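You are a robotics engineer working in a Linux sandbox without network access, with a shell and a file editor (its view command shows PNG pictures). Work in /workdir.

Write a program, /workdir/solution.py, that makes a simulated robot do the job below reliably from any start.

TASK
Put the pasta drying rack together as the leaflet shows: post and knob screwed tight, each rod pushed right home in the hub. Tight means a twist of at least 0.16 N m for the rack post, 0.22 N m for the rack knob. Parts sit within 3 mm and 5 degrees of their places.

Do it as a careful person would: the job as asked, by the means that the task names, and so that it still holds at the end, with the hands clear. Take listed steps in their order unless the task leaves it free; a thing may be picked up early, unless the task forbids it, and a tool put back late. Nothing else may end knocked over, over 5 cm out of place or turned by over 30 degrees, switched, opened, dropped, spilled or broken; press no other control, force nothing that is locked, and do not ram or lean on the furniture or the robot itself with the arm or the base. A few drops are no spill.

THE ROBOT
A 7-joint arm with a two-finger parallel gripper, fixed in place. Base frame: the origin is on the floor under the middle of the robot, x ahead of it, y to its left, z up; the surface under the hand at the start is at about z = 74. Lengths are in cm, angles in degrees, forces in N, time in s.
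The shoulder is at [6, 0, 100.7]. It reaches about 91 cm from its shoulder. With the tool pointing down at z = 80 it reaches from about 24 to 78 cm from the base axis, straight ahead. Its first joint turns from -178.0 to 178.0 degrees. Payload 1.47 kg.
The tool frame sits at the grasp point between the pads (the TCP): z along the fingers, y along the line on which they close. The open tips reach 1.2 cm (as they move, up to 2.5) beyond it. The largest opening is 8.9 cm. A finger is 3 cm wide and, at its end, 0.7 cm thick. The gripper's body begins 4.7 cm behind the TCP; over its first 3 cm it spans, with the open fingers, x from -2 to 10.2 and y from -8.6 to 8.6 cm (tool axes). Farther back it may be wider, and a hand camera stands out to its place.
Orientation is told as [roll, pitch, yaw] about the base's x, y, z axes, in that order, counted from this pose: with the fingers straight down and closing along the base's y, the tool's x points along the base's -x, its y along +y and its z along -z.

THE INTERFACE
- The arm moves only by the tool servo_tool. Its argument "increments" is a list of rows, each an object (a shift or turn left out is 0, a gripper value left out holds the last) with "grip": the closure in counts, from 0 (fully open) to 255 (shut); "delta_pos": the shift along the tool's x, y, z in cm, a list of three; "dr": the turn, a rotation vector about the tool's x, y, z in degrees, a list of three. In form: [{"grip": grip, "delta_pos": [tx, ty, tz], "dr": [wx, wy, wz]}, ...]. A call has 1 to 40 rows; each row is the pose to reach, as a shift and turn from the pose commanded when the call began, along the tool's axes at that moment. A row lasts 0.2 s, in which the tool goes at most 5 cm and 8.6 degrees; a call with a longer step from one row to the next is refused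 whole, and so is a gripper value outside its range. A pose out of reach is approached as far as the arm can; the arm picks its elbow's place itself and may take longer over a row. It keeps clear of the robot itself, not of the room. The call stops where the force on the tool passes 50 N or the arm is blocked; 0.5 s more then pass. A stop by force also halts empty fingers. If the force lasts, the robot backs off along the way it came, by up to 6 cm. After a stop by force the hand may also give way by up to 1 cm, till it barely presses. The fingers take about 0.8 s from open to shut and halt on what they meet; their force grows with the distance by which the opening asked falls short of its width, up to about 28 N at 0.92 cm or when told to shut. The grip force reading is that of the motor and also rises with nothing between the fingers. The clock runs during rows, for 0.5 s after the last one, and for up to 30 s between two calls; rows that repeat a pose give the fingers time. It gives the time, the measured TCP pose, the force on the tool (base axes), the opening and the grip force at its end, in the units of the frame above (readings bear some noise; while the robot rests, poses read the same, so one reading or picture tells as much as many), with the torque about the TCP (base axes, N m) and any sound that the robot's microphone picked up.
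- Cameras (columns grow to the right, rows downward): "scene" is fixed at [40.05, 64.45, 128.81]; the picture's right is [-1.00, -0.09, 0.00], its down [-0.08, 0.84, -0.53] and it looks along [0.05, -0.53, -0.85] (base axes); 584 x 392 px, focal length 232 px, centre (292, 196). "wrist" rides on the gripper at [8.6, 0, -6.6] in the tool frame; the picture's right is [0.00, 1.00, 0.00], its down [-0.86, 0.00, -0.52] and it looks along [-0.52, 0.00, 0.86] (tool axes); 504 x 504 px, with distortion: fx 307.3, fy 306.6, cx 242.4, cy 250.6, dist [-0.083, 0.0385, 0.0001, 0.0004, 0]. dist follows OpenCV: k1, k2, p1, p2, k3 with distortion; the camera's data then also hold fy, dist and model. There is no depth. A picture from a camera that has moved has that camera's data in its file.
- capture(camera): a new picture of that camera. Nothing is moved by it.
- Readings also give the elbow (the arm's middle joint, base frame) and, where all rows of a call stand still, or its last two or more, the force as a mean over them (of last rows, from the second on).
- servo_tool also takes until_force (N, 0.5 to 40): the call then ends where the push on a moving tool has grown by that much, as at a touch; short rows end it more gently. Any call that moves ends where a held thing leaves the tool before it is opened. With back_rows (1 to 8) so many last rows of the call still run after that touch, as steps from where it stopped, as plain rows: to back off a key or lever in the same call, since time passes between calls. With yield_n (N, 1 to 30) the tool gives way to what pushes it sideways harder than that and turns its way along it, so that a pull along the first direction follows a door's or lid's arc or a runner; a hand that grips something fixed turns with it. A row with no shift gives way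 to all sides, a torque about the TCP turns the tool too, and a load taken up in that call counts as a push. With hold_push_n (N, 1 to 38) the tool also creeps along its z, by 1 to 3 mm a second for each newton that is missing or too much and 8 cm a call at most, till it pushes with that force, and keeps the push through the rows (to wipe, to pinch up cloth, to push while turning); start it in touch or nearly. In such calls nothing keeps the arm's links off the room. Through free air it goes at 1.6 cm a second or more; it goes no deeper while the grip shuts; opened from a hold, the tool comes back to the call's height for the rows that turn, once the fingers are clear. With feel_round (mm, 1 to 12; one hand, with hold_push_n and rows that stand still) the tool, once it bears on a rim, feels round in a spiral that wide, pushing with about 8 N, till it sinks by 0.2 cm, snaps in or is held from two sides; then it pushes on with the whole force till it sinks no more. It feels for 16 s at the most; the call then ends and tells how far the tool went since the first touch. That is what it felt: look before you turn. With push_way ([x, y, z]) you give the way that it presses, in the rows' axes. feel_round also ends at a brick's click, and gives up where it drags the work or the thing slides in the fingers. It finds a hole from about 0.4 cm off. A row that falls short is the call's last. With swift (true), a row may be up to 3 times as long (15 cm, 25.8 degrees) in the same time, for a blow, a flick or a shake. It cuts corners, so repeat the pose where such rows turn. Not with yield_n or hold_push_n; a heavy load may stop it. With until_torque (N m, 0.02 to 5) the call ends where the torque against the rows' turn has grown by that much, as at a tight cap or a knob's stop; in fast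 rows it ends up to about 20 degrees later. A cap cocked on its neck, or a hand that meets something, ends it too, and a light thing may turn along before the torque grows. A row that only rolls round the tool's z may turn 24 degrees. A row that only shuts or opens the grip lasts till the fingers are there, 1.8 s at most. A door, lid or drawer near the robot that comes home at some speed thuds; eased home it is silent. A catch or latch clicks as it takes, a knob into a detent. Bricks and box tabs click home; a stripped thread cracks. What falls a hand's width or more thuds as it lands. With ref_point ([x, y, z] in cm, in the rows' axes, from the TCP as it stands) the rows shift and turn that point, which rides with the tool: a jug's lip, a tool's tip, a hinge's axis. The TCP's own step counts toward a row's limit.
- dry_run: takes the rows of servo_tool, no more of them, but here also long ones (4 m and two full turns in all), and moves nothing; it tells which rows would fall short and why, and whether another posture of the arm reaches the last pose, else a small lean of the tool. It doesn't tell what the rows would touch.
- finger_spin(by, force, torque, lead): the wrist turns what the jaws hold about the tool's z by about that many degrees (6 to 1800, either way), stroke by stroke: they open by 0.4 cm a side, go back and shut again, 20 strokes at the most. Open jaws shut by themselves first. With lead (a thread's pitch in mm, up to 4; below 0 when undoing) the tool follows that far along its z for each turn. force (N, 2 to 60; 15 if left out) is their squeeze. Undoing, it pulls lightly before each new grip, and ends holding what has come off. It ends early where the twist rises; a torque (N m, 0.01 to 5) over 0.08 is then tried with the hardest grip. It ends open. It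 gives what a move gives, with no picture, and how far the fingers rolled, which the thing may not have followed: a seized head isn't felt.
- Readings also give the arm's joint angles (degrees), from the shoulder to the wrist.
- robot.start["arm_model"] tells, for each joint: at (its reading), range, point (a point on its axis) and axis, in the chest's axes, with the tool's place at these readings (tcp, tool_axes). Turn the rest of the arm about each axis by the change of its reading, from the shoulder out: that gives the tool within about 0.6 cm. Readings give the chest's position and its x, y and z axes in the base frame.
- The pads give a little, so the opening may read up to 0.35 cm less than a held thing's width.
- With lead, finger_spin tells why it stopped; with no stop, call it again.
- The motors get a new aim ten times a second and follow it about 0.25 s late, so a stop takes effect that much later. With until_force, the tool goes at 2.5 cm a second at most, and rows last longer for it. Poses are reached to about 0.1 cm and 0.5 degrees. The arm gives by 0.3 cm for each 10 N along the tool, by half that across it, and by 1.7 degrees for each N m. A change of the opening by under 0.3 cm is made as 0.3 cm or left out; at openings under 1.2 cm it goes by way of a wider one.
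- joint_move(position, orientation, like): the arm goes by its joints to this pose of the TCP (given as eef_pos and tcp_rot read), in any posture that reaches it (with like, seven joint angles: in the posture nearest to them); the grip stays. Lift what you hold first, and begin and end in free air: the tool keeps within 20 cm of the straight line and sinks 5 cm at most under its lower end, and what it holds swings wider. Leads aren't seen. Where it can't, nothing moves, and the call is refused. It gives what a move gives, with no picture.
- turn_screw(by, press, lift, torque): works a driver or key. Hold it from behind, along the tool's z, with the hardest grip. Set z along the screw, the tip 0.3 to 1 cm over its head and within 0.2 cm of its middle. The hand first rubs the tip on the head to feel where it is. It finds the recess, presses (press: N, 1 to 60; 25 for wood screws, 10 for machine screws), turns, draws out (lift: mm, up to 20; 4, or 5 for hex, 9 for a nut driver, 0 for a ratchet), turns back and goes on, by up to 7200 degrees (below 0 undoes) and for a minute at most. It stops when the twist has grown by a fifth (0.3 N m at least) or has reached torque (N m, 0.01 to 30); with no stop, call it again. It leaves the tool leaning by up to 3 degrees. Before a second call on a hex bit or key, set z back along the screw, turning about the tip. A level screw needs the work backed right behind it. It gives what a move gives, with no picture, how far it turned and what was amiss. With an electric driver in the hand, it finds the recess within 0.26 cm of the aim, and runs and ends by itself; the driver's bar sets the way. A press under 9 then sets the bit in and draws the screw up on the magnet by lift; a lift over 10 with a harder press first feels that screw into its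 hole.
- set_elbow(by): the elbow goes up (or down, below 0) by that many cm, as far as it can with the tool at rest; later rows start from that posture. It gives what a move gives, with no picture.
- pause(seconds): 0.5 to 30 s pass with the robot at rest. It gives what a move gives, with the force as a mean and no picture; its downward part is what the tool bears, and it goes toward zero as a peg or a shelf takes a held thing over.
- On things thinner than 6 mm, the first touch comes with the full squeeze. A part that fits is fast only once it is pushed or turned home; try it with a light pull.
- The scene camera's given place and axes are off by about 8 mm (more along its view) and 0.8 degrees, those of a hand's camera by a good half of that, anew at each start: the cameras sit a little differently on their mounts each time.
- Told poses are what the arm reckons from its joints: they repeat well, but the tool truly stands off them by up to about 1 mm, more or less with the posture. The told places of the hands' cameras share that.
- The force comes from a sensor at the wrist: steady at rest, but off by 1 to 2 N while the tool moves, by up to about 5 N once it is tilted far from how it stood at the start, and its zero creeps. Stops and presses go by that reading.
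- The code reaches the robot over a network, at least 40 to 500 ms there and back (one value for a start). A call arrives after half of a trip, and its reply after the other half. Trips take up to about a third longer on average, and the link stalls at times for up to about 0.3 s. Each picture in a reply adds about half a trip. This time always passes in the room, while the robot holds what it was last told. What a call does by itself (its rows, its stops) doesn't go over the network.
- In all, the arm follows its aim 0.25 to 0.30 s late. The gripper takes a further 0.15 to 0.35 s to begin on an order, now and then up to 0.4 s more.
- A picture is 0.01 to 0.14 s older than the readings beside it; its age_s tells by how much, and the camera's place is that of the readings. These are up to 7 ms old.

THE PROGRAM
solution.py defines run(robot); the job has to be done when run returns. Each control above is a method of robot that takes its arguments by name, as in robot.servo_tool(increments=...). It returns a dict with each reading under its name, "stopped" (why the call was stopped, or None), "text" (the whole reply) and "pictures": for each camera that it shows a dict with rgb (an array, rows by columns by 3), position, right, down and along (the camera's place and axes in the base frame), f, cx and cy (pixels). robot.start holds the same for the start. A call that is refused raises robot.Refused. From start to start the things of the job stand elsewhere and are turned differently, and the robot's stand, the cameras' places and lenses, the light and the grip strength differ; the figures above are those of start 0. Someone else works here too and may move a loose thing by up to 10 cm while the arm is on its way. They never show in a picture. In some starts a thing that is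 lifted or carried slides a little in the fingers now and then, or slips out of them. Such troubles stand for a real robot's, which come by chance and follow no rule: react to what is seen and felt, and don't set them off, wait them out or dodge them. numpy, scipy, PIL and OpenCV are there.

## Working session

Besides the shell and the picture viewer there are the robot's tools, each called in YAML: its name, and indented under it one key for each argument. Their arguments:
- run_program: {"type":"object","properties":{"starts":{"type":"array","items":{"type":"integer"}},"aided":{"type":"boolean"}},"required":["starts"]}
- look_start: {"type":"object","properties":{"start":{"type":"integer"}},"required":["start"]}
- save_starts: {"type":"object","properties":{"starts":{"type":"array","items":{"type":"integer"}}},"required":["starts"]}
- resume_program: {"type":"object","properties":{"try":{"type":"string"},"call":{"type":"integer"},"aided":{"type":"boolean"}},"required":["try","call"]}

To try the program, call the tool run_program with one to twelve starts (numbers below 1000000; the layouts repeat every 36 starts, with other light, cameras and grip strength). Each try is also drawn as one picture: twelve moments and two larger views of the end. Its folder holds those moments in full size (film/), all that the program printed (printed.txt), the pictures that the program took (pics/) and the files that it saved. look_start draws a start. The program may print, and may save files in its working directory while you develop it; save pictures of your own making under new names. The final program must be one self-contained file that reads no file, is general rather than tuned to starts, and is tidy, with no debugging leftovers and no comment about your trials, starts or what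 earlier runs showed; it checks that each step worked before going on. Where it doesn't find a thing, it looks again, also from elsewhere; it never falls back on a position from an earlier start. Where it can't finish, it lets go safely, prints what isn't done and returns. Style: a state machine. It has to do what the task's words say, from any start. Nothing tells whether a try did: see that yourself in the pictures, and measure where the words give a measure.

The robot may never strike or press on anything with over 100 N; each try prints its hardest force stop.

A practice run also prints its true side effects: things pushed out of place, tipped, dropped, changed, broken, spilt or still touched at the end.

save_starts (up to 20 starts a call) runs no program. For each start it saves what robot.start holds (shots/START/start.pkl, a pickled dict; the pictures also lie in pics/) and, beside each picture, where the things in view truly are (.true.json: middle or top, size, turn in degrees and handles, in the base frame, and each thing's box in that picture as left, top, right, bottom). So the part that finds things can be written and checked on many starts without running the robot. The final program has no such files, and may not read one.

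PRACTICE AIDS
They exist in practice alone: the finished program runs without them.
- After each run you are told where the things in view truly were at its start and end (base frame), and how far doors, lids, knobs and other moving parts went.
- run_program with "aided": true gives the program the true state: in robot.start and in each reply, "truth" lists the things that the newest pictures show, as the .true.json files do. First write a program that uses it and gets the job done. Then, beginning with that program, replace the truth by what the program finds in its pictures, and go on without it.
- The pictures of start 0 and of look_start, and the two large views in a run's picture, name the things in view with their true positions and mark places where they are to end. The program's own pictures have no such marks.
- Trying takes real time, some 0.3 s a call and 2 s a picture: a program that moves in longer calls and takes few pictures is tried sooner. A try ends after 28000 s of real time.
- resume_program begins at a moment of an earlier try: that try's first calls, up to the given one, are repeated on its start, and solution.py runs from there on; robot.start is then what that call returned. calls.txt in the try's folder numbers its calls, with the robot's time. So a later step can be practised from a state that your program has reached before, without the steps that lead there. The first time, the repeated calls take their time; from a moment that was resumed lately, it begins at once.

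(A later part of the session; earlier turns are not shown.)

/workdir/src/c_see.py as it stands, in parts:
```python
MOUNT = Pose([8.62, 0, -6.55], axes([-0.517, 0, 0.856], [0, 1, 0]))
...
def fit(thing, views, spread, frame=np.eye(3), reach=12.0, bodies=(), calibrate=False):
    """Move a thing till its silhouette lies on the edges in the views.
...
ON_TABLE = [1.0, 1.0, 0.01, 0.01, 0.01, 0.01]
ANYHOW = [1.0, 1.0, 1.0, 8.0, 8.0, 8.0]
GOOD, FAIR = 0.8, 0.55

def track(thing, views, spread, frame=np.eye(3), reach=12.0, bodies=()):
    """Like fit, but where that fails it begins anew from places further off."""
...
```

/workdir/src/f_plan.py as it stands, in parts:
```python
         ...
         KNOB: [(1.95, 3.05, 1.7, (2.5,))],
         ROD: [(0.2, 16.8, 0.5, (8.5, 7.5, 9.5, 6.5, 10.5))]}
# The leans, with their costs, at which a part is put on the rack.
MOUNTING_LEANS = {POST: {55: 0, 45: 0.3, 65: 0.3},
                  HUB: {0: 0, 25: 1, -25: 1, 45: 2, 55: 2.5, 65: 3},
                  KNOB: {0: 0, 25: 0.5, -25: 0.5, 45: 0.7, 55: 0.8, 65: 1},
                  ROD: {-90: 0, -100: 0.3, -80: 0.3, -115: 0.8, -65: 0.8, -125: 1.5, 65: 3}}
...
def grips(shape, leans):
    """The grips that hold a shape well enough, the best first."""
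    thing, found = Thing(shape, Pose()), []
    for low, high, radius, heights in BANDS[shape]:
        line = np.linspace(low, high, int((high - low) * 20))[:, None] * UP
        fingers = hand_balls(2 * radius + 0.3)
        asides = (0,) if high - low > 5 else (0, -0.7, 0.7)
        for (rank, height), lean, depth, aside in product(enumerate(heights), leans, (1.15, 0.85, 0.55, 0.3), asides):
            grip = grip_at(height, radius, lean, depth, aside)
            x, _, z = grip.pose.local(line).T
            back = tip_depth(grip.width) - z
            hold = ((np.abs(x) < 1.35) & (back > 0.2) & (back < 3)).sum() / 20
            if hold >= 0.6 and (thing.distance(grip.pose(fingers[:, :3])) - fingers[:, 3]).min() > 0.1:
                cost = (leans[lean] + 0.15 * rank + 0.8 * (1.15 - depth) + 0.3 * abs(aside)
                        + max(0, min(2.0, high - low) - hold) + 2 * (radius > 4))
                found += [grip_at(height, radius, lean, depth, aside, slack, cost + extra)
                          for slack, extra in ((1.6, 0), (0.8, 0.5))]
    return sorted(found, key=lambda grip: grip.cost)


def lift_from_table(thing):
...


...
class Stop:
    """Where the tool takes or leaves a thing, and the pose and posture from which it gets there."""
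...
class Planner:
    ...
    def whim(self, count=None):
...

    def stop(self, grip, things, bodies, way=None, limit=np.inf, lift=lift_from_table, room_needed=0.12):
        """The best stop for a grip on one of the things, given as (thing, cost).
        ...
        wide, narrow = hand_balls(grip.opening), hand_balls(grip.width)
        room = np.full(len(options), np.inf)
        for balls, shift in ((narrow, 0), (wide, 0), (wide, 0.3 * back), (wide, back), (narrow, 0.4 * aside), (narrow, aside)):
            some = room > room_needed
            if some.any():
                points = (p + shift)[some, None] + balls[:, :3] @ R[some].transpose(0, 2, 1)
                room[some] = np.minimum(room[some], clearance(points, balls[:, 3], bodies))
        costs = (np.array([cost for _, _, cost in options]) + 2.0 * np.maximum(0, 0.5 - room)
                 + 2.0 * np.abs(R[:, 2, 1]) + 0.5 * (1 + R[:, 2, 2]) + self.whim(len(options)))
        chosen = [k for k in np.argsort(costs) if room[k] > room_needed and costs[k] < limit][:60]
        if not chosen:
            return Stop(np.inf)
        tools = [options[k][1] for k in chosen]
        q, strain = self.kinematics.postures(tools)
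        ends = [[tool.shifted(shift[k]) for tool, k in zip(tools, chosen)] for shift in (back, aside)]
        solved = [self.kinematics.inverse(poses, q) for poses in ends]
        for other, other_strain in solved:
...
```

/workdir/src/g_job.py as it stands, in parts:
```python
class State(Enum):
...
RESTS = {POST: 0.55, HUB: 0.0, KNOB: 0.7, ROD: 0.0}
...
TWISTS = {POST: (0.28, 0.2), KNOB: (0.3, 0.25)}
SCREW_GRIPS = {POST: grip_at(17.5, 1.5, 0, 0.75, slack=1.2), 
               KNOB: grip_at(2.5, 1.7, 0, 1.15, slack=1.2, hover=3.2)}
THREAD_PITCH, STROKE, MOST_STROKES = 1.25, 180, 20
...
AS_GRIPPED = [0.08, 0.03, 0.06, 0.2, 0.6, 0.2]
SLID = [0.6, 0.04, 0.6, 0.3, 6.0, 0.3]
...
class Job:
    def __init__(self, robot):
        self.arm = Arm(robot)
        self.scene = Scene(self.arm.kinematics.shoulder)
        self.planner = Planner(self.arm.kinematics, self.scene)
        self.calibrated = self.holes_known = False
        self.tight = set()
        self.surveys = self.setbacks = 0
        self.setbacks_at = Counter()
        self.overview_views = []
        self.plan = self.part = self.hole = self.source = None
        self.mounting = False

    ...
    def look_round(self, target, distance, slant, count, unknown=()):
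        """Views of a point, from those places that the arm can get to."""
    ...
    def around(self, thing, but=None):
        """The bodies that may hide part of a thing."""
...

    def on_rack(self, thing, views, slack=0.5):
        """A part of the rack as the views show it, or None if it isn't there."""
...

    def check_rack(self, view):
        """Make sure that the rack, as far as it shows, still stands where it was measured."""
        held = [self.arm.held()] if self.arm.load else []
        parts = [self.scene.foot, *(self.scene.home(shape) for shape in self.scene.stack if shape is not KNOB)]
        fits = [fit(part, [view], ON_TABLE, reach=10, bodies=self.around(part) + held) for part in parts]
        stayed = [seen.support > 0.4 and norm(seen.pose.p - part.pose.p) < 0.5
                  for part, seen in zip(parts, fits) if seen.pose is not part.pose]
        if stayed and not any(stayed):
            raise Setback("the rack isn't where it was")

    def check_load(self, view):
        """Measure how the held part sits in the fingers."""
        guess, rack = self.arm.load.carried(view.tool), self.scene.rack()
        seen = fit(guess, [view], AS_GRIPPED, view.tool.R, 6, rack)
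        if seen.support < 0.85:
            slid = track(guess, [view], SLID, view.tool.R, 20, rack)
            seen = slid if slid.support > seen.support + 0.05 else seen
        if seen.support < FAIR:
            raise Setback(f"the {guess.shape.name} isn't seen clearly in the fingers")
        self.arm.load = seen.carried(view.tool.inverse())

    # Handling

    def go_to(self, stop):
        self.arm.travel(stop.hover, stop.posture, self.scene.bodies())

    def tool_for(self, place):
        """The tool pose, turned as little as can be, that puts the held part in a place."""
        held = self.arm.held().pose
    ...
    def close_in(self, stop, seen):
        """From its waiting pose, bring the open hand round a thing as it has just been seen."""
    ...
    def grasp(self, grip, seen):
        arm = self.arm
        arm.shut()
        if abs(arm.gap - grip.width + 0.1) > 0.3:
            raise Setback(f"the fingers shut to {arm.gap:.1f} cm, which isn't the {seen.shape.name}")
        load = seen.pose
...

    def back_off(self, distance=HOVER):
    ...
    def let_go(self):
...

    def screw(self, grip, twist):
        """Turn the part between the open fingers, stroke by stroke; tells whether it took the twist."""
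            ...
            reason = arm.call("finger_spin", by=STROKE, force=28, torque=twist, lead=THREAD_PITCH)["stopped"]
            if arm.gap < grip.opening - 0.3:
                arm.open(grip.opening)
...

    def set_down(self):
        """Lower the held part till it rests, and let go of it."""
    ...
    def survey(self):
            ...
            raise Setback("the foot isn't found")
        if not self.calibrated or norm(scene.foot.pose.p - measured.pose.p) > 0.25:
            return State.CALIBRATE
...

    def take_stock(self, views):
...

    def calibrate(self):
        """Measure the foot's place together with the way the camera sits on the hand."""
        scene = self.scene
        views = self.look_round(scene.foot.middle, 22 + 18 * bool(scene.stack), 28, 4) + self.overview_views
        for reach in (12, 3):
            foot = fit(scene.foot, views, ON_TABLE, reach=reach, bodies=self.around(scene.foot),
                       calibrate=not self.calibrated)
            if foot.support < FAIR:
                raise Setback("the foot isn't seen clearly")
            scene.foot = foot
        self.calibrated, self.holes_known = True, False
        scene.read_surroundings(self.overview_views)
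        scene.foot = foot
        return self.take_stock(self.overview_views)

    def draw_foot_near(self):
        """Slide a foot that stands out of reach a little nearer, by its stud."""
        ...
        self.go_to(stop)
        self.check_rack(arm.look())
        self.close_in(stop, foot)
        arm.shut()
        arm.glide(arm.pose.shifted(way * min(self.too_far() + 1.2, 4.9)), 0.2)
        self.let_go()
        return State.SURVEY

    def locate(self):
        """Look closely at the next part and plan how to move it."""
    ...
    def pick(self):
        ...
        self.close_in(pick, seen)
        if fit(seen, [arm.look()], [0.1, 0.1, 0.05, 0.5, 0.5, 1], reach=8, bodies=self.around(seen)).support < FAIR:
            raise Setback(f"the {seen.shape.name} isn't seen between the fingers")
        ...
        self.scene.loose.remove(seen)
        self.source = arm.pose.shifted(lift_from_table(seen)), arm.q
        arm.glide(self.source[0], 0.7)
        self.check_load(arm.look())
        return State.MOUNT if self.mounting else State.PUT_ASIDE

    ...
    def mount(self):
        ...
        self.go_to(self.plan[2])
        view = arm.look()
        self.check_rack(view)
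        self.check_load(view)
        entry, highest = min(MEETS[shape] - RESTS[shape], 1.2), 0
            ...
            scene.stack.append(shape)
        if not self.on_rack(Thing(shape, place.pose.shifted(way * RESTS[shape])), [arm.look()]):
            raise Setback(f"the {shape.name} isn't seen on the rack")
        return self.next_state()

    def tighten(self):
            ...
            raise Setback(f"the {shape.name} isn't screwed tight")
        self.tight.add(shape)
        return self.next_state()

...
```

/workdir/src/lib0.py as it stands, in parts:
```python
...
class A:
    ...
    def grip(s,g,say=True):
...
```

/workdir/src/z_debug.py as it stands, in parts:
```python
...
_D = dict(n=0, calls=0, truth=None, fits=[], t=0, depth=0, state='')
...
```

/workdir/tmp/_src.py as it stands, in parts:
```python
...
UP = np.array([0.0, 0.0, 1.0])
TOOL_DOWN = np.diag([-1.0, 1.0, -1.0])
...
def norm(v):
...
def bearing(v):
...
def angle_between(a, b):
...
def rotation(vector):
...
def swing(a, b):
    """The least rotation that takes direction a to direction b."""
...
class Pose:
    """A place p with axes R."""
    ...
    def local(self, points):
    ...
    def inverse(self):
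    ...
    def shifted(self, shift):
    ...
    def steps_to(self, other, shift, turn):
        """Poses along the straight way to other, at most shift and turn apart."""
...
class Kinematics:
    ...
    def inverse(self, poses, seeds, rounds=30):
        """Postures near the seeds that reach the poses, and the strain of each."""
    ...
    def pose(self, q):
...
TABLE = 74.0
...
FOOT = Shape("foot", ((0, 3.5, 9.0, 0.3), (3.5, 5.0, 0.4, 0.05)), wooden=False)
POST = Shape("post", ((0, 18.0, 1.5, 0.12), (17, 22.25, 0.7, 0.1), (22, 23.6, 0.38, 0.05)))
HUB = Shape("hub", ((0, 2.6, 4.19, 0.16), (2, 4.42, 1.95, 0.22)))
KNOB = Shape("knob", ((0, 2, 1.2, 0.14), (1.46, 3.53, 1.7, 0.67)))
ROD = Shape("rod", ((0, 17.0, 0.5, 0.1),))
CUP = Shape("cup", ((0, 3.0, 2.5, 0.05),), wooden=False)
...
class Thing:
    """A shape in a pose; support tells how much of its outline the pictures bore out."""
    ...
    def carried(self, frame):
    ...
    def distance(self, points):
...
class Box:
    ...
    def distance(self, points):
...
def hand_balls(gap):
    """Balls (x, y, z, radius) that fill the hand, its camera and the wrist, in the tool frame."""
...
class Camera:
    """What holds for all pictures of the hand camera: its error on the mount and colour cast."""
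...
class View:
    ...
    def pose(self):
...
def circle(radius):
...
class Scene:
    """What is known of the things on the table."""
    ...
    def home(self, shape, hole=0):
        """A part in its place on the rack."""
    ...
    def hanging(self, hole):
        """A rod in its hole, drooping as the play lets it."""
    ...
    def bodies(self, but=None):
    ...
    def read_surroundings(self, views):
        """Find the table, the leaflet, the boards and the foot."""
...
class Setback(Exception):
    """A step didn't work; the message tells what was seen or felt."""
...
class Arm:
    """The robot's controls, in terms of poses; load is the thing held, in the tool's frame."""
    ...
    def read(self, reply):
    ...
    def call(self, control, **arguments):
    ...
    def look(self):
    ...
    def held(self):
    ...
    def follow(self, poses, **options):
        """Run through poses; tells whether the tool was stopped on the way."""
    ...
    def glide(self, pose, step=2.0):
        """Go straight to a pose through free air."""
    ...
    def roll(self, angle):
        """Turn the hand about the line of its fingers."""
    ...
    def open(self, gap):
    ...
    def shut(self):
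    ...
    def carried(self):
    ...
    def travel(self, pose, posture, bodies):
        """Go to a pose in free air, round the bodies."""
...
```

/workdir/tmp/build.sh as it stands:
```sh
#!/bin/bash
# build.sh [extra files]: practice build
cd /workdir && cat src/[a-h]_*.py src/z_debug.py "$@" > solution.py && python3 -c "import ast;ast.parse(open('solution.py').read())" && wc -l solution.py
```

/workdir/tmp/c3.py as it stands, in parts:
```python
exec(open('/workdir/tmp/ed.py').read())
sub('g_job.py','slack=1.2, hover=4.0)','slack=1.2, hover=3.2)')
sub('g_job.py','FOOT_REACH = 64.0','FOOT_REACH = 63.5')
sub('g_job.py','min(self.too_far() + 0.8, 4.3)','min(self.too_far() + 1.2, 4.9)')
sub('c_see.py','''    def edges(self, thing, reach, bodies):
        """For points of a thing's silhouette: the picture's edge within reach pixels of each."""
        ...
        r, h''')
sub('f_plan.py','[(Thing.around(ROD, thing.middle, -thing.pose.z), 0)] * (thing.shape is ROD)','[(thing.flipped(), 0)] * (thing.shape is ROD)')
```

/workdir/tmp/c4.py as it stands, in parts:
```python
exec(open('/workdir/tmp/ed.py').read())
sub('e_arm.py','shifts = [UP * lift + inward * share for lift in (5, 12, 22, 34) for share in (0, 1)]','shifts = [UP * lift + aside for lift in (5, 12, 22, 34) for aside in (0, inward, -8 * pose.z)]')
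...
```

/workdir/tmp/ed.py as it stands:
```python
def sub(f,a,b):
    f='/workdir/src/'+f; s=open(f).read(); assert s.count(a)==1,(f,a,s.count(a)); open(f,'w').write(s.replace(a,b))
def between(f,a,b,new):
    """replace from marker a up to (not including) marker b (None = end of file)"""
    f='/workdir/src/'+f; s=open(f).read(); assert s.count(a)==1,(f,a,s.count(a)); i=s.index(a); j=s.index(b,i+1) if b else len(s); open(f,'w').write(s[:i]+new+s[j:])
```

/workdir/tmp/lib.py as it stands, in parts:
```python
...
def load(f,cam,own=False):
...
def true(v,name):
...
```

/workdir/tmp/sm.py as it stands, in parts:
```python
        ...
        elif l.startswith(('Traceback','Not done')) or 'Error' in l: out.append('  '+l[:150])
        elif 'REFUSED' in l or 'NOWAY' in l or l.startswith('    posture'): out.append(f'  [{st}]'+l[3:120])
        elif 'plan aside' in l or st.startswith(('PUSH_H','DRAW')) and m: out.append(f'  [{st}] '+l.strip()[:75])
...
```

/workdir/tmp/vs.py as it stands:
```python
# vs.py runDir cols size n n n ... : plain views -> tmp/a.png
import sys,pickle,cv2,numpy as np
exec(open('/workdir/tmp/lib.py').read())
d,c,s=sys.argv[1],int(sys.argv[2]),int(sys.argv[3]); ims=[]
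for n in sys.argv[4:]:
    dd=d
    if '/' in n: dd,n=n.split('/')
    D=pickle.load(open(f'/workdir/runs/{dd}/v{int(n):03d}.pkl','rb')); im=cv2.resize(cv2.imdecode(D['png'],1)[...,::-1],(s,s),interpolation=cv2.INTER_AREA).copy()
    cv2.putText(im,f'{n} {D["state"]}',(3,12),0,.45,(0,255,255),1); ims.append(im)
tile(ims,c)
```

View /workdir/tmp/a.png

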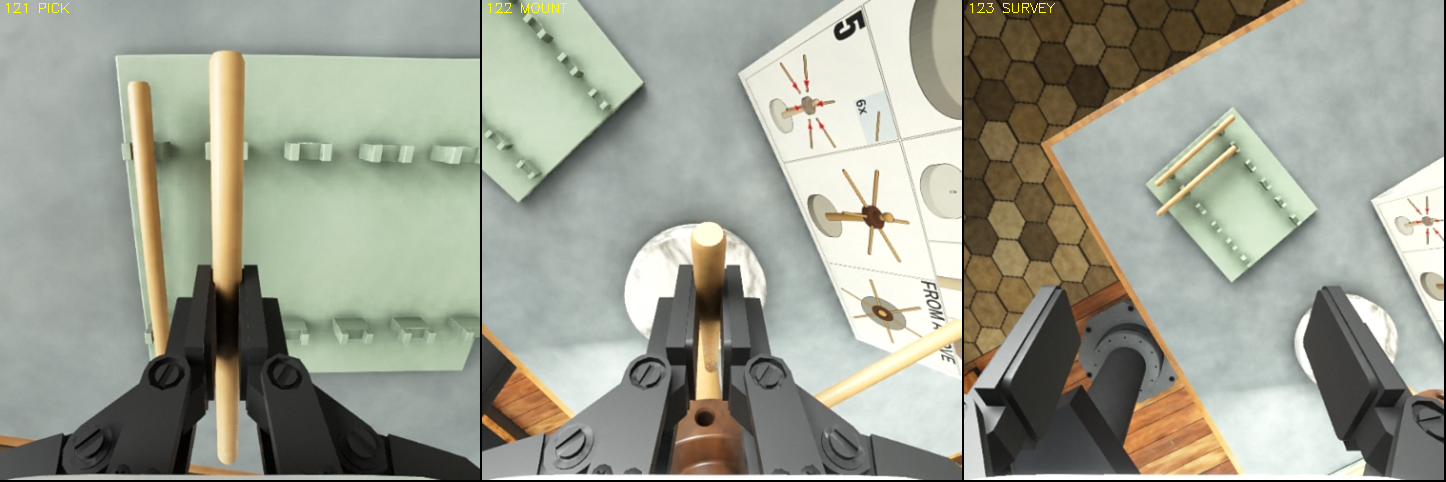

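```bash
cd /workdir; sed -n '/LOCATE call 9[0-9]/,/MOUNT call/p' runs/024_start22/printed.txt | grep -vE "^      jm|identify rod|fit foot|track (hub|post)" | cut -c1-220 | head -60; python3 - <<'E'
import glob,re,collections
for w,t in (('post','0.28'),('knob','0.3 ')):
    print(w,[sum(1 for l in open(f) if l.startswith('    spin '+t)) for f in sorted(glob.glob('/workdir/runs/02[24]_start*/printed.txt'))])
c=collections.Counter(l[9:70].split(' gap')[0] for f in glob.glob('/workdir/runs/*/printed.txt') for l in open(f) if l.startswith('    spin ') and 'None' not in l[:20])
print(c.most_common(20))
E
```

```text
LOCATE call 95 t=244 cpu=14
    identify knob v31 s0.96 [42.64 -4.28 75.71] tilt 95.0 az -72.1 err [0.04 0.12 0.01] tilt 95
    plan mount grip [1.18 0.   3.37] lean 25 open 5.0 cost 0.8 1.6 0.2 [ -65   57   35   91   13   95 -141] [ 27  24   0  69 -22  99 -64]
PICK call 103 t=253 cpu=15
    track knob v32 s0.97 [42.62 -4.19 75.71] tilt 95.0 az -72.5 err [0.02 0.21 0.01] tilt 95
    #109 [43.45, -7.02, 77.24] F [-0.4, -1.3, -0.3] gap 5.0 ["stopped in row 20: touch 
PICK: the fingers met something on their way to the knob
RECOVER call 109 t=264 cpu=15
SURVEY call 111 t=267 cpu=15
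    identify knob v38 s0.98 [42.63 -4.24 75.6 ] tilt 90.2 az -72.5 err [ 0.03  0.16 -0.1 ] tilt 95
LOCATE call 124 t=285 cpu=22
    identify knob v41 s0.97 [42.63 -4.26 75.7 ] tilt 94.8 az -72.0 err [ 0.03  0.14 -0.  ] tilt 95
    plan mount grip [1.18 0.   3.37] lean 25 open 5.0 cost 0.8 1.6 0.2 [ -65   57   35   91   13   95 -141] [ 27  24   0  69 -22  99 -64]
PICK call 131 t=299 cpu=22
    track knob v42 s1.00 [42.6  -4.19 75.7 ] tilt 94.9 az -72.5 err [-0.    0.21 -0.  ] tilt 95
    #137 [43.44, -6.88, 77.18] F [-0.4, -1.2, -0.5] gap 5.0 ["stopped in row 21: touch 
PICK: the fingers met something on their way to the knob
RECOVER call 137 t=311 cpu=22
SURVEY call 139 t=313 cpu=22
    identify knob v48 s0.95 [42.62 -4.23 75.59] tilt 92.0 az -72.3 err [ 0.02  0.17 -0.11] tilt 95
LOCATE call 153 t=335 cpu=28
    identify knob v51 s0.94 [42.64 -4.28 75.68] tilt 94.4 az -72.0 err [ 0.04  0.12 -0.02] tilt 95
    plan mount grip [1.18 0.   3.37] lean 25 open 5.0 cost 0.8 2.4 0.5 [ -63   58   35   89   12   97 -136] [ 27  24   0  69 -22  99 -64]
PICK call 160 t=348 cpu=28
    track knob v52 s0.97 [42.59 -4.16 75.69] tilt 94.4 az -72.4 err [-0.01  0.24 -0.01] tilt 95
    #165 [43.65, -7.01, 77.28] F [-1.3, 0.0, 1.2] gap 5.03 ["stopped in row 19: touch 
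PICK: the fingers met something on their way to the knob
RECOVER call 165 t=360 cpu=29
SURVEY call 167 t=362 cpu=29
    identify knob v58 s0.94 [42.64 -4.26 75.7 ] tilt 93.1 az -71.9 err [ 0.04  0.14 -0.  ] tilt 95
LOCATE call 180 t=377 cpu=35
    identify knob v61 s0.91 [42.66 -4.29 75.7 ] tilt 94.2 az -71.9 err [0.06 0.11 0.  ] tilt 95
    plan mount grip [1.95 0.   3.01] lean 55 open 5.0 cost 1.7 1.7 0.6 [ -59   27   36  115   11   74 -135] [  7 -14   1 132  68  32  92]
PICK call 187 t=390 cpu=36
    track knob v62 s0.70 [42.63 -4.31 75.71] tilt 94.0 az -72.6 err [0.03 0.09 0.01] tilt 95
    fit knob v63 s0.98 [42.62 -4.26 75.7 ] tilt 93.9 az -72.5 err [ 0.02  0.14 -0.  ] tilt 95
    fit knob v64 s0.97 [42.58 -4.22 80.68] tilt 93.9 az -72.7 err [-0.02  0.18 -0.02] tilt 95
      load moved [ 0.04 -0.    0.07] 0.2 deg
MOUNT call 196 t=406 cpu=37
post [8, 8, 8, 8, 8, 8, 8, 8, 8, 8, 8, 8, 8, 8, 8, 8, 8, 8, 8, 8, 10, 8, 8, 8]
knob [12, 13, 13, 13, 13, 13, 13, 0, 12, 13, 13, 13, 13, 13, 13, 13, 13, 13, 13, 13, 13, 13, 13, 13]
[('0.3 the twist at the wrist rose to the torque asked for 1.0 2', 17), ("0.28 {'stopped': 'the twist at the wrist rose to the torque a", 15), ("0.3 {'stopped': 'the twist at the wrist rose to the torque as", 12), ('0.28 the twist at the wrist rose to the torque asked for 132.', 11), ('0.28 the twist at the wrist rose to the torque asked for 134.', 6), ('0.28 the twist at the wrist rose to the torque asked for 133.', 4), ('0.28 the twist at the wrist rose to the torque asked for 131.', 3), ('0.3 the twist at the wrist rose to the torque asked for 2.0 2', 2), ('0.28 the twist at the wrist rose to the torque asked for 1.0 ', 2), ("0.28 {'stopped': None, 'wrist_torque': [-0.04, -0.04, 0.02], ", 1), ("0.3 {'stopped': None, 'wrist_torque': [-0.08, -0.06, -0.02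], ", 1), ("0.3 {'stopped': None, 'wrist_torque': [-0.07, -0.02, -0.02], ", 1), ("0.28 {'stopped': None, 'wrist_torque': [0.05, -0.03, 0.01], '", 1), ("0.3 {'stopped': None, 'wrist_torque': [0.03, 0.04, 0.01], 'fi", 1), ("0.3 {'stopped': None, 'wrist_torque': [-0.01, 0.04, 0.02], 'f", 1), ("0.28 {'stopped': None, 'wrist_torque': [0.0, 0.03, 0.0], 'fin", 1), ("0.3 {'stopped': None, 'wrist_torque': [0.02, 0.03, 0.02], 'fi", 1), ("0.3 {'stopped': None, 'wrist_torque': [0.0, 0.06, 0.01], 'fin", 1), ("0.28 {'stopped': None, 'wrist_torque': [-0.09, -0.06, -0.01],", 1), ("0.3 {'stopped': None, 'wrist_torque': [-0.04, -0.03, 0.0], 'f", 1)]
```

```bash
cd /workdir; cat > tmp/c22.py <<'E'
exec(open('/workdir/tmp/lib.py').read())
cam=Camera()
vs=[load(f'runs/024_start22/v{n:03d}.pkl',cam,True) for n in range(33,39)]
sc=Scene(np.array([6,0,100.7])); sc.read_surroundings(vs)
v=load('runs/024_start22/v032.pkl',cam,True)
print(v.tool.p,v.tool.R,v.q)
for x in v.truth: print(x)
for b in sc.stands: print(type(b).__name__,b.middle,getattr(b,'half',None),bearing(b.pose.x))
tool=Pose([43.45,-7.02,77.24],v.tool.R); B=hand_balls(5.0)
for b in sc.stands[3:]:
    d=b.distance(tool(B[:,:3]))-B[:,3]; k=d.argmin(); print(d[k],B[k],tool(B[k,:3]))
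d=tool(B[:,:3])[:,2]-B[:,3]-TABLE; k=d.argmin(); print('table',d[k],B[k])
E
python3 tmp/c22.py; python3 tmp/vs.py 024_start22 3 500 31 32 52
```

```text
[ 45.27 -12.13  79.16] [[-0.1   0.95 -0.29]
 [ 0.33  0.31  0.89]
 [ 0.94 -0.   -0.34]] [ -64.5   57.2   34.9   91.1   13.2   95.2 -141.1]
{'name': 'marble foot', 'centre': [58.5, 14.8, 76.5], 'size': [18.0, 18.0, 5.0], 'yaw': -105.0, 'tilt': 0, 'foot_top_z': [74.0, 79.0]}
{'name': 'rack hub', 'centre': [58.6, 14.8, 97.8], 'size': [8.4, 8.4, 4.4], 'yaw': 58.0, 'tilt': 0, 'foot_top_z': [95.6, 100.0]}
{'name': 'drying rod', 'centre': [44.7, 53.3, 76.6], 'size': [1.0, 1.0, 17.0], 'yaw': 90.0, 'tilt': 90, 'foot_top_z': [76.0, 77.2]}
{'name': 'drying rod', 'centre': [44.7, 49.3, 76.6], 'size': [1.0, 1.0, 17.0], 'yaw': 90.0, 'tilt': 90, 'foot_top_z': [76.0, 77.2]}
{'name': 'drying rod', 'centre': [44.7, 45.3, 76.6], 'size': [1.0, 1.0, 17.0], 'yaw': 90.0, 'tilt': 90, 'foot_top_z': [76.0, 77.2]}
{'name': 'drying rod', 'centre': [44.7, 41.3, 76.6], 'size': [1.0, 1.0, 17.0], 'yaw': 90.0, 'tilt': 90, 'foot_top_z': [76.0, 77.2]}
{'name': 'drying rod', 'centre': [44.6, 37.3, 76.6], 'size': [1.0, 1.0, 17.0], 'yaw': 90.0, 'tilt': 90, 'foot_top_z': [76.0, 77.2]}
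{'name': 'drying rod', 'centre': [44.6, 33.3, 76.6], 'size': [1.0, 1.0, 17.0], 'yaw': 90.0, 'tilt': 90, 'foot_top_z': [76.0, 77.2]}
{'name': 'rack post', 'centre': [58.5, 14.8, 89.4], 'size': [3.0, 3.0, 23.6], 'yaw': 92.0, 'tilt': 0, 'foot_top_z': [77.6, 101.3]}
{'name': 'rack knob', 'centre': [42.6, -4.4, 75.7], 'size': [3.4, 3.4, 3.6], 'yaw': 16.0, 'tilt': 95, 'foot_top_z': [73.5, 77.9]}
{'name': 'hub board', 'centre': [48.0, -20.0, 75.9], 'size': [13.0, 28.0, 3.9], 'yaw': -90.0, 'tilt': 0, 'foot_top_z': [74.0, 77.9]}
{'name': 'pasta rack leaflet', 'centre': [85.0, 9.0, 87.3], 'size': [42.0, 19.3, 26.5], 'yaw': -90.0, 'tilt': 0, 'foot_top_z': [74.0, 100.5]}
Box [44.6  43.5  74.25] [10.   11.5   0.65] 0.0
Box [39.1 43.5 75.6] [ 0.5 11.   1. ] 0.0
Box [50.1 43.5 75.6] [ 0.5 11.   1. ] 0.0
Box [ 48.2  -19.8   74.25] [14.1   6.6   0.65] 0.0
Thing [ 58.09 -19.87  76.4 ] None 1.702460837679325e-12
1.433928295525078 [  0.    0.  -10.8   4.6] [ 46.56 -16.68  80.93]
3.81512603288701 [  0.    0.  -18.    5.5] [ 48.63 -23.12  83.4 ]
table 1.0873350378631983 [-1.2   2.85  1.96  0.35]
```

View /workdir/tmp/a.png

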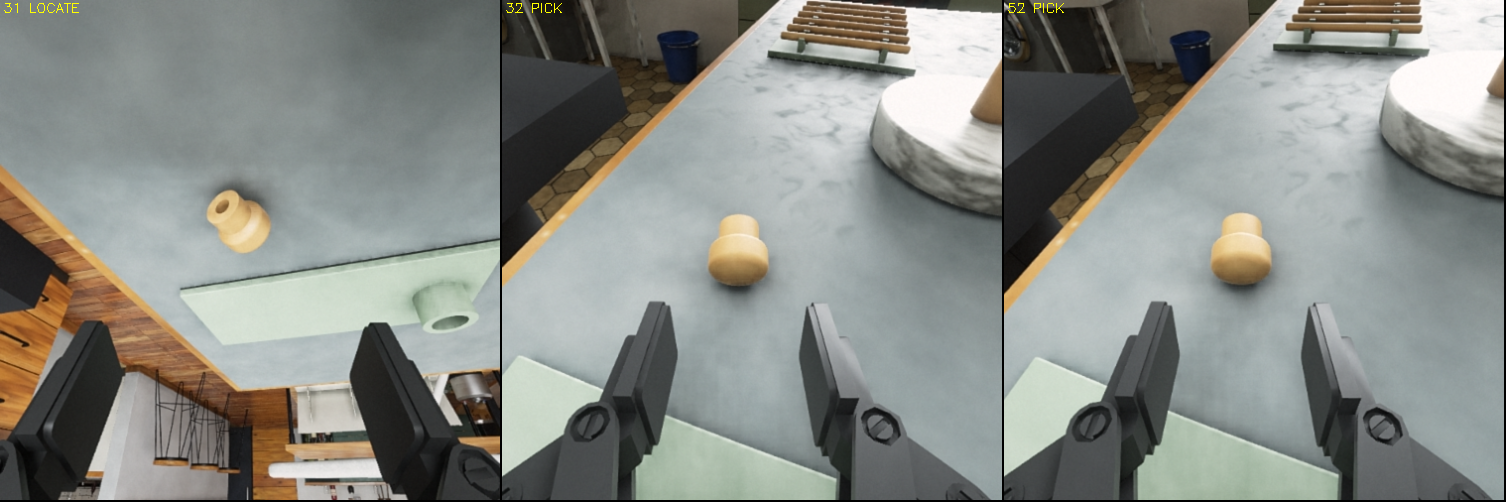

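```bash
cd /workdir; cat start0/pics/000_scene.json; cat > tmp/hb.py <<'E'
exec(open('/workdir/tmp/lib.py').read())
import json
J=json.load(open('start0/pics/000_scene.json')); im=cv2.imread(glob.glob('shots/0/pics/*scene.png')[0] if glob.glob('shots/0/pics/*scene.png') else 'start0/pics/000_scene.png')
k=4; im=cv2.resize(im,None,fx=k,fy=k,interpolation=cv2.INTER_CUBIC)
cam=Pose(J['position'],np.array([J['right'],J['down'],J['along']]).T); tool=Pose([31.47,34.77,105.29],TOOL_DOWN)
for b in hand_balls(8.9):
    l=cam.local(tool(b[:3])); u=(J['f']*l[:2]/l[2]+[J['cx'],J['cy']])*k
    cv2.circle(im,tuple(int(x) for x in u),int(J['f']*b[3]/norm(l)*k),(0,255,0),1)
cv2.imwrite('tmp/a.png',im[:900,900:2000])
E
python3 tmp/hb.py
```

```text
(no output)
```

View /workdir/tmp/a.png

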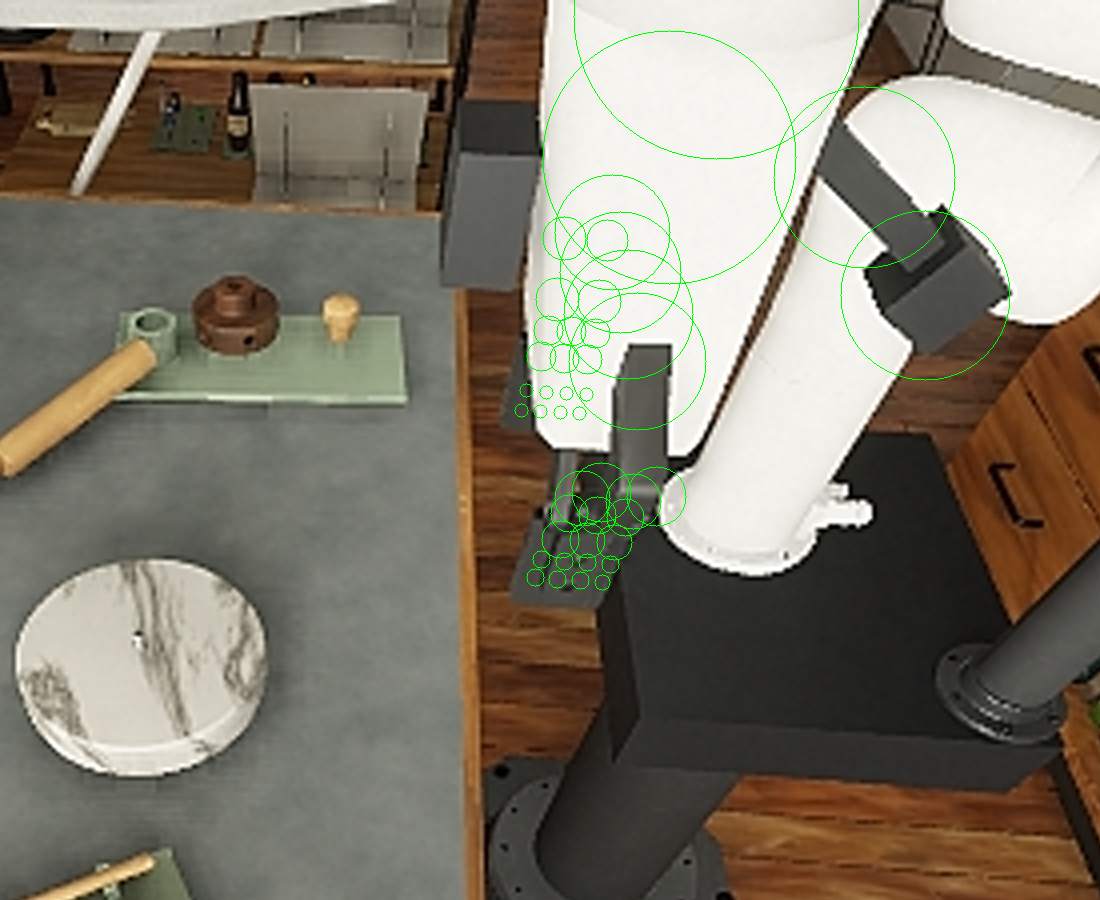

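```bash
cd /workdir; cp -r src tmp/src_024; cat > tmp/e1.py <<'E'
exec(open('/workdir/tmp/ed.py').read())
# flat tool poses
sub('f_plan.py',"""                 + 2.0 * np.abs(R[:, 2, 1]) + 0.5 * (1 + R[:, 2, 2]) + self.whim(len(options)))""",
"""                 + 2.0 * np.abs(R[:, 2, 1]) + 0.5 * (1 + R[:, 2, 2]) + 12 * np.maximum(0, R[:, 2, 2] + 0.5)
                 + self.whim(len(options)))""")
# rod's tip in sight
sub('f_plan.py',"(8.5, 7.5, 9.5, 6.5, 10.5))]}","(8.5, 7.5, 9.5, 6.5, 5.5, 10.5))]}")
sub('f_plan.py',"""                cost = (leans[lean] + 0.15 * rank + 0.8 * (1.15 - depth) + 0.3 * abs(aside)
                        + max(0, min(2.0, high - low) - hold) + 2 * (radius > 4))
""","""                tip_unseen = shape is ROD and angle_between(grip.pose.inverse().p - MOUNT.p, MOUNT.z) > 37
                cost = (leans[lean] + 0.15 * rank + 0.8 * (1.15 - depth) + 0.3 * abs(aside)
                        + max(0, min(2.0, high - low) - hold) + 2 * (radius > 4) + 2 * tip_unseen)
""")
sub('c_see.py',"GOOD, FAIR = 0.8, 0.55","GOOD, FAIR, POOR = 0.8, 0.55, 0.35")
g='g_job.py'
sub(g,"""        self.calibrated = self.holes_known = False
""","""        self.foot_known = self.holes_known = False
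""")
sub(g,"""        if not self.calibrated or norm(scene.foot.pose.p - measured.pose.p) > 0.25:""",
"""        if not self.foot_known or norm(scene.foot.pose.p - measured.pose.p) > 0.25:""")
between(g,"    def calibrate(self):","    def draw_foot_near",'''    def calibrate(self):
        """Measure the foot's place and, while it is bare, the way the camera sits on the hand."""
        scene, bare = self.scene, not self.scene.stack
        self.foot_known = self.holes_known = False
        views = self.look_round(scene.foot.middle, 22 if bare else 40, 28, 4) + self.overview_views
        foot, error = scene.foot, self.arm.camera.error
        for reach in (12, 3):
            foot = fit(foot, views, ON_TABLE, reach=reach, bodies=self.around(foot), calibrate=bare)
        if foot.support < GOOD - 0.1 * self.planner.unrest:
            self.arm.camera.error = error
            raise Setback("the views of the foot don't agree")
        scene.read_surroundings(self.overview_views)
        scene.foot, self.foot_known = foot, True
        return self.take_stock(self.overview_views)

''')
sub(g,"""        if stayed and not any(stayed):
""","""        if stayed and not any(stayed):
            self.foot_known = False
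""")
sub(g,"""    def check_rack(self, view):""",'''    def confirm_on_rack(self, thing, views):
        """Like on_rack, but a part that the views don't show is looked for from other sides."""
        return self.on_rack(thing, views) or self.on_rack(thing, self.look_round(thing.middle, 32, 35, 2))

    def check_rack(self, view):''')
between(g,"    def check_load(self, view):","    # Handling",'''    def check_load(self, view):
        """Measure how the held part sits in the fingers."""
        tool, rack = view.tool, self.scene.rack()
        guess = self.arm.load.carried(tool)
        seen = fit(guess, [view], AS_GRIPPED, tool.R, 6, rack)
        for turn in (0, 15, -15, 30, -30, 45, -45):
            if seen.support < (FAIR if turn else 0.85):
                turned = Thing(guess.shape, guess.pose.turned(rotation(tool.y * turn), tool([0, 0, 1.5])))
                slid = track(turned, [view], SLID, tool.R, 20, rack)
                seen = slid if slid.support > (GOOD if turn else seen.support + 0.05) else seen
        if seen.support < FAIR:
            raise Setback(f"the {guess.shape.name} isn't seen clearly in the fingers")
        self.arm.load = seen.carried(tool.inverse())
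        if norm(seen.middle - guess.middle) > 2 or angle_between(seen.pose.z, guess.pose.z) > 15:
            raise Setback(f"the {guess.shape.name} has slid too far in the fingers")

''')
sub(g,"bodies=self.around(seen)).support < FAIR:","bodies=self.around(seen)).support < POOR:")
sub(g,"""        self.source = arm.pose.shifted(lift_from_table(seen)), arm.q
        arm.glide(self.source[0], 0.7)
""","""        self.source = Stop(0, seen, arm.pose, arm.pose.shifted(lift_from_table(seen)), arm.q)
        arm.glide(self.source.hover, 0.7)
""")
between(g,"        arm = self.arm\n        if arm.load:\n            arm.travel(*self.source","        return State.SURVEY\n\n    def give_up",'''        arm, source = self.arm, self.source
        if arm.load:
            level = source.hover.turned(swing(arm.load.carried(source.hover).pose.z, source.thing.pose.z))
            postures, strain = arm.kinematics.inverse([level, source.hover], [source.posture] * 2)
            k = 0 if np.isfinite(strain[0]) else 1
            arm.travel((level, source.hover)[k], postures[k], self.scene.bodies())
            self.set_down()
        else:
            self.let_go()
''')
sub(g,"""        if not self.on_rack(Thing(shape, place.pose.shifted(way * RESTS[shape])), [arm.look()]):
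""","""        left = scene.hanging(self.hole) if shape is ROD else Thing(shape, place.pose.shifted(way * RESTS[shape]))
        if not self.confirm_on_rack(left, [arm.look()]):
""")
between(g,"        view = arm.look()\n        self.check_rack(view)\n        seen = self.on_rack(loose, [view])","        self.tight.add(shape)",'''        self.check_rack(arm.look())
        self.close_in(stop, loose)
        took = any(self.screw(grip, twist, stop.tool.p[2] - RESTS[shape] - 0.3) for twist in TWISTS[shape])
        self.back_off(grip.hover)
        seen = self.on_rack(home, self.look_round(home.pose(UP * shape.length), 26, 50, 2))
        if not (took and seen and seen.pose.p[2] - home.pose.p[2] < 0.25):
            raise Setback(f"the {shape.name} isn't screwed tight")
''')
between(g,"    def screw(self, grip, twist):","            if arm.gap < grip.opening",'''    def screw(self, grip, twist, lowest):
        """Turn the part between the open fingers, stroke by stroke; tells whether it took the twist."""
        arm, middle = self.arm, self.arm.pose
        arm.roll(-STROKE / 2)
        for _ in range(MOST_STROKES):
            lead = THREAD_PITCH if arm.pose.p[2] > lowest else 0.1
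            reason = arm.call("finger_spin", by=STROKE, force=28, torque=twist, lead=lead)["stopped"]
''')
sub(g,"slack=1.2), \n","slack=1.2),\n")
E
python3 tmp/e1.py && cat > tmp/t1.py <<'E'
exec(open('/workdir/tmp/lib.py').read())
for g in grips(ROD,MOUNTING_LEANS[ROD])[:24]: print(g.pose.p, 'lean %.0f'%np.degrees(np.arctan2(-g.pose.z[0], -g.pose.z[2])), g.opening, round(g.cost,2))
SH={s.name:s for s in (FOOT,POST,HUB,KNOB,ROD,CUP)}
class A: pass
F=pickle.load(open('runs/024_start3/fits.pkl','rb'))
f=[f for f in F if f[2]==[122] and f[3][0]=='rod'][0]
v=load('runs/024_start3/v122.pkl',Camera(),True)
j=A(); j.scene=A(); j.scene.rack=lambda:[]; j.arm=A(); j.arm.load=Thing(ROD,Pose(*f[3][1:])).carried(v.tool.inverse())
t=time.time()
try: Job.check_load(j,v)
except Setback as e: print(e)
s=j.arm.load.carried(v.tool); print(s.middle,angle_between(s.pose.z,UP),s.support,time.time()-t,[x for x in true(v,'drying')])
E
python3 tmp/t1.py
```

```text
[-1.34  0.    8.5 ] lean -90 2.6 0.0
[-1.34  0.    7.5 ] lean -90 2.6 0.15
[-1.64  0.    8.5 ] lean -90 2.6 0.24
[-1.32  0.    8.73] lean -80 2.6 0.3
[-1.34  0.    9.5 ] lean -90 2.6 0.3
[-1.64  0.    7.5 ] lean -90 2.6 0.39
[-1.32  0.    7.27] lean -100 2.6 0.45
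[-1.32  0.    7.73] lean -80 2.6 0.45
[-1.34  0.    6.5 ] lean -90 2.6 0.45
[-1.94  0.    8.5 ] lean -90 2.6 0.48
[-1.34  0.    8.5 ] lean -90 1.8 0.5
[-1.61  0.    8.78] lean -80 2.6 0.54
[-1.64  0.    9.5 ] lean -90 2.6 0.54
[-1.32  0.    9.73] lean -80 2.6 0.6
[-1.34  0.    5.5 ] lean -90 2.6 0.6
[-1.94  0.    7.5 ] lean -90 2.6 0.63
[-1.34  0.    7.5 ] lean -90 1.8 0.65
[-2.19  0.    8.5 ] lean -90 2.6 0.68
[-1.61  0.    7.22] lean -100 2.6 0.69
[-1.61  0.    7.78] lean -80 2.6 0.69
[-1.64  0.    6.5 ] lean -90 2.6 0.69
[-1.64  0.    8.5 ] lean -90 1.8 0.74
[-1.32  0.    6.27] lean -100 2.6 0.75
[-1.32  0.    6.73] lean -80 2.6 0.75
the rod has slid too far in the fingers
[73.47 17.4  97.18] 55.75114426445296 0.9376623376623376 1.210434913635254 [{'name': 'drying rod', 'centre': [60.8, 51.2, 76.6], 'size': [1.0, 1.0, 17.0], 'yaw': 102.0, 'tilt': 90, 'foot_top_z': [76.0, 77.2]}, {'name': 'drying rod', 'centre': [73.4, 17.3, 97.0], 'size': [1.0, 1.0, 17.0], 'yaw': 83.0, 'tilt': 56, 'foot_top_z': [91.9, 102.2]}, {'name': 'drying rod', 'centre': [58.6, 7.1, 96.6], 'size': [1.0, 1.0, 17.0], 'yaw': -84.0, 'tilt': 92, 'foot_top_z': [95.6, 97.7]}, {'name': 'drying rod', 'centre': [78.4, 8.6, 96.6], 'size': [1.0, 1.0, 17.0], 'yaw': 102.0, 'tilt': 92, 'foot_top_z': [95.7, 97.6]}, {'name': 'drying rod', 'centre': [64.2, -1.1, 96.6], 'size': [1.0, 1.0, 17.0], 'yaw': -17.0, 'tilt': 92, 'foot_top_z': [95.7, 97.6]}, {'name': 'drying rod', 'centre': [74.3, -0.1, 96.6], 'size': [1.0, 1.0, 17.0], 'yaw': 45.0, 'tilt': 92, 'foot_top_z': [95.7, 97.6]}]
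```

```bash
cd /workdir; cat > tmp/drop.py <<'E'
MOST_SETBACKS = 12
_sw2 = Arm.swing_to
_P = {}
def swing_to(s, pose, q):
    if not _P:
        rng = _P['rng'] = np.random.default_rng(int(abs(s.q).sum() * 1000) + _SEED)
        _P['left'] = {k: int(rng.random() < p) for k, p in _ODDS.items()}
        _P['rod'] = set(rng.choice(6, _RODS, replace=False) + 1); _P['n'] = 0; _P['last'] = None
        print('    DROPS planned', _P['left'], _P['rod'])
    if s.load and _D['state'] == 'MOUNT':
        name, rng = s.load.shape.name, _P['rng']
        if _P['last'] != _D['mounts']:
            _P['last'] = _D['mounts']; _P['n'] += name == 'rod'
            _P['now'] = _P['n'] in _P['rod'] if name == 'rod' else _P['left'][name] > 0
        if _P['now'] and (norm(pose.p - _P['goal'].p) < 0.1 or rng.random() < 0.5):
            _P['now'] = False
            if name != 'rod': _P['left'][name] -= 1
            n = 2 + int(np.abs(q - s.q).sum() / 12)
            corners = [s.pose, *map(s.kinematics.pose, np.linspace(s.q, q, n)[1:-1]), pose]
            steps = [st for a, b in zip(corners, corners[1:]) for st in a.steps_to(b, 3.5, 7.0)]
            steps = steps[:max(1, int(len(steps) * rng.random()) + 1)]
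            s.follow(steps)
            print('    DROP', name, s.held().middle)
            s.robot.servo_tool(increments=[{'grip': int((8.92 - s.gap - 0.8) / 0.0351)}]); s.robot.pause(seconds=1.5)
            s.shut()
    return _sw2(s, pose, q)
Arm.swing_to = swing_to
_D['mounts'] = 0
_mount = Job.mount
def mount(s):
    _D['mounts'] += 1; _P['goal'] = s.plan[2].hover
    return _mount(s)
Job.mount = mount
_SEED, _ODDS, _RODS = 1, dict(post=0.4, hub=0.5, knob=0.5), 2
E
sed -i "s/elif 'REFUSED' in l or/elif l.startswith('    DROP ') or 'REFUSED' in l and '-r' in sys.argv or/" tmp/sm.py; tmp/build.sh tmp/drop.py
```

```text
1703 solution.py
```

run_program:
  starts: [33,34,35,1,5,7,8,14,16,20,21,23]
  aided: true

```text
start 33: the program ran to its end; ended at 909 s after 422 calls; force stops 0; side effects: wj rod5 on the floor; picture: runs/025_start33/film.png
truly, at the start (base frame, cm): marble foot middle [50.5, 8.2, 76.5], turned -24.0 degrees; rack hub middle [50.8, -29.0, 77.1], turned -177.0 degrees; drying rod middle [52.6, 47.8, 76.6], turned 117.0 degrees; drying rod middle [54.4, 44.2, 76.6], turned 117.0 degrees; drying rod middle [56.2, 40.7, 76.6], turned 117.0 degrees; drying rod middle [58.0, 37.1, 76.6], turned 117.0 degrees; drying rod middle [59.8, 33.5, 76.6], turned 117.0 degrees; drying rod middle [61.7, 30.0, 76.6], turned 117.0 degrees; rack post middle [67.2, -20.5, 76.4], turned 129.0 degrees; rack knob middle [38.4, -17.9, 75.8], turned -88.0 degrees; rod board middle [57.1, 39.0, 75.3], turned -63.0 degrees
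truly, at the end (base frame, cm): marble foot middle [50.5, 8.2, 76.5], turned -24.0 degrees; rack hub middle [50.4, 8.3, 97.8], turned -141.0 degrees; drying rod middle [52.6, 47.8, 76.6], turned 117.0 degrees; drying rod middle [54.4, 44.2, 76.6], turned 117.0 degrees; drying rod middle [56.2, 40.7, 76.6], turned 117.0 degrees; drying rod middle [58.0, 37.1, 76.6], turned 117.0 degrees; drying rod middle [53.2, -3.6, 77.0], turned 65.0 degrees; rack post middle [50.5, 8.2, 89.4], turned 68.0 degrees; rack knob middle [50.5, 8.2, 101.8], turned -45.0 degrees; hub board middle [56.7, -29.8, 75.9], turned -82.0 degrees; pasta rack leaflet middle [89.8, 0.4, 87.3], turned -76.0 degrees
                                                                                                                                                                                                                                                                                                                                                                                                                                                                                                                                                                                                                                                                                                                                                                                                                                                                                                                                                                                                                                                                                                                                                                                                                                                                                                                                                                                                                                                                                                                                                                                                                                                                                                                                                                         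                                                                                                                                                                                                                                                                                                                                                                                                                                                                                                                                                                                                                                                                                                                                                                              
END setbacks 12 stack 3 rods 0 t=909 cpu=99

start 34: the program ran to its end; ended at 1129 s after 528 calls; force stops 0; side effects: none; picture: runs/025_start34/film.png
truly, at the start (base frame, cm): marble foot middle [55.2, 10.4, 76.5], turned -25.0 degrees; rack hub middle [51.4, -19.1, 77.1], turned 67.0 degrees; drying rod middle [43.5, 51.2, 76.6], turned 122.0 degrees; drying rod middle [45.6, 47.8, 76.6], turned 122.0 degrees; drying rod middle [47.7, 44.4, 76.6], turned 122.0 degrees; drying rod middle [49.8, 41.0, 76.6], turned 122.0 degrees; drying rod middle [51.9, 37.6, 76.6], turned 122.0 degrees; drying rod middle [54.0, 34.2, 76.6], turned 122.0 degrees; rack post middle [62.7, -7.8, 75.5], turned 40.0 degrees; rack knob middle [42.0, -6.9, 75.8], turned 93.0 degrees; rod board middle [48.7, 42.8, 75.3], turned -58.0 degrees
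truly, at the end (base frame, cm): marble foot middle [58.3, 7.3, 76.5], turned -26.0 degrees; rack hub middle [58.3, 7.3, 97.8], turned 104.0 degrees; drying rod middle [56.0, 16.9, 96.6], turned -158.0 degrees; drying rod middle [48.8, 10.0, 96.7], turned -102.0 degrees; drying rod middle [65.5, 14.2, 96.6], turned -55.0 degrees; drying rod middle [67.9, 4.5, 96.6], turned 82.0 degrees; drying rod middle [51.2, 0.4, 96.6], turned -38.0 degrees; drying rod middle [60.8, -2.3, 96.6], turned 23.0 degrees; rack post middle [58.3, 7.3, 89.4], turned -54.0 degrees; rack knob middle [58.3, 7.3, 101.8], turned -61.0 degrees
                                                                                                                                                                                                                                                                                                                                                                                                                                                                                                                                                                                                                                                                                                                                                                                                                                                                                                                                                                                                                                                                                                                                                                                                                                                                                                                                                                                                                                                                                                                                                                                                                                                                                                                                                                                                                                             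                                                                                                                                                                                                                                                                                                                                                                                                                                                                                                                                                                                                                                                                                                          
END setbacks 6 stack 3 rods 6 t=1128 cpu=78

start 35: the program ran to its end; ended at 1199 s after 596 calls; force stops 3, the hardest at 53 N; side effects: none; picture: runs/025_start35/film.png
truly, at the start (base frame, cm): marble foot middle [49.5, 10.4, 76.5], turned 18.0 degrees; rack hub middle [51.9, -11.6, 76.8], turned 121.0 degrees; drying rod middle [55.6, 52.8, 76.6], turned 85.0 degrees; drying rod middle [55.3, 48.8, 76.6], turned 85.0 degrees; drying rod middle [55.0, 44.8, 76.6], turned 85.0 degrees; drying rod middle [54.6, 40.8, 76.6], turned 85.0 degrees; drying rod middle [54.3, 36.9, 76.6], turned 85.0 degrees; drying rod middle [54.0, 32.9, 76.6], turned 85.0 degrees; rack post middle [71.5, -19.0, 75.9], turned 55.0 degrees; rack knob middle [41.0, -15.4, 76.7], turned 28.0 degrees
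truly, at the end (base frame, cm): marble foot middle [56.1, 6.2, 76.5], turned -5.0 degrees; rack hub middle [56.1, 6.2, 97.8], turned 139.0 degrees; drying rod middle [55.6, 52.6, 76.6], turned 85.0 degrees; drying rod middle [46.8, 14.3, 76.9], turned -87.0 degrees; drying rod middle [65.5, 9.5, 96.6], turned 118.0 degrees; drying rod middle [46.7, 3.0, 96.6], turned 99.0 degrees; drying rod middle [63.6, -0.3, 96.6], turned 58.0 degrees; drying rod middle [54.2, -3.5, 96.6], turned -2.0 degrees; rack post middle [56.1, 6.2, 89.4], turned -117.0 degrees; rack knob middle [56.1, 6.2, 101.8], turned -161.0 degrees; rod board middle [54.8, 42.7, 75.3], turned -95.0 degrees
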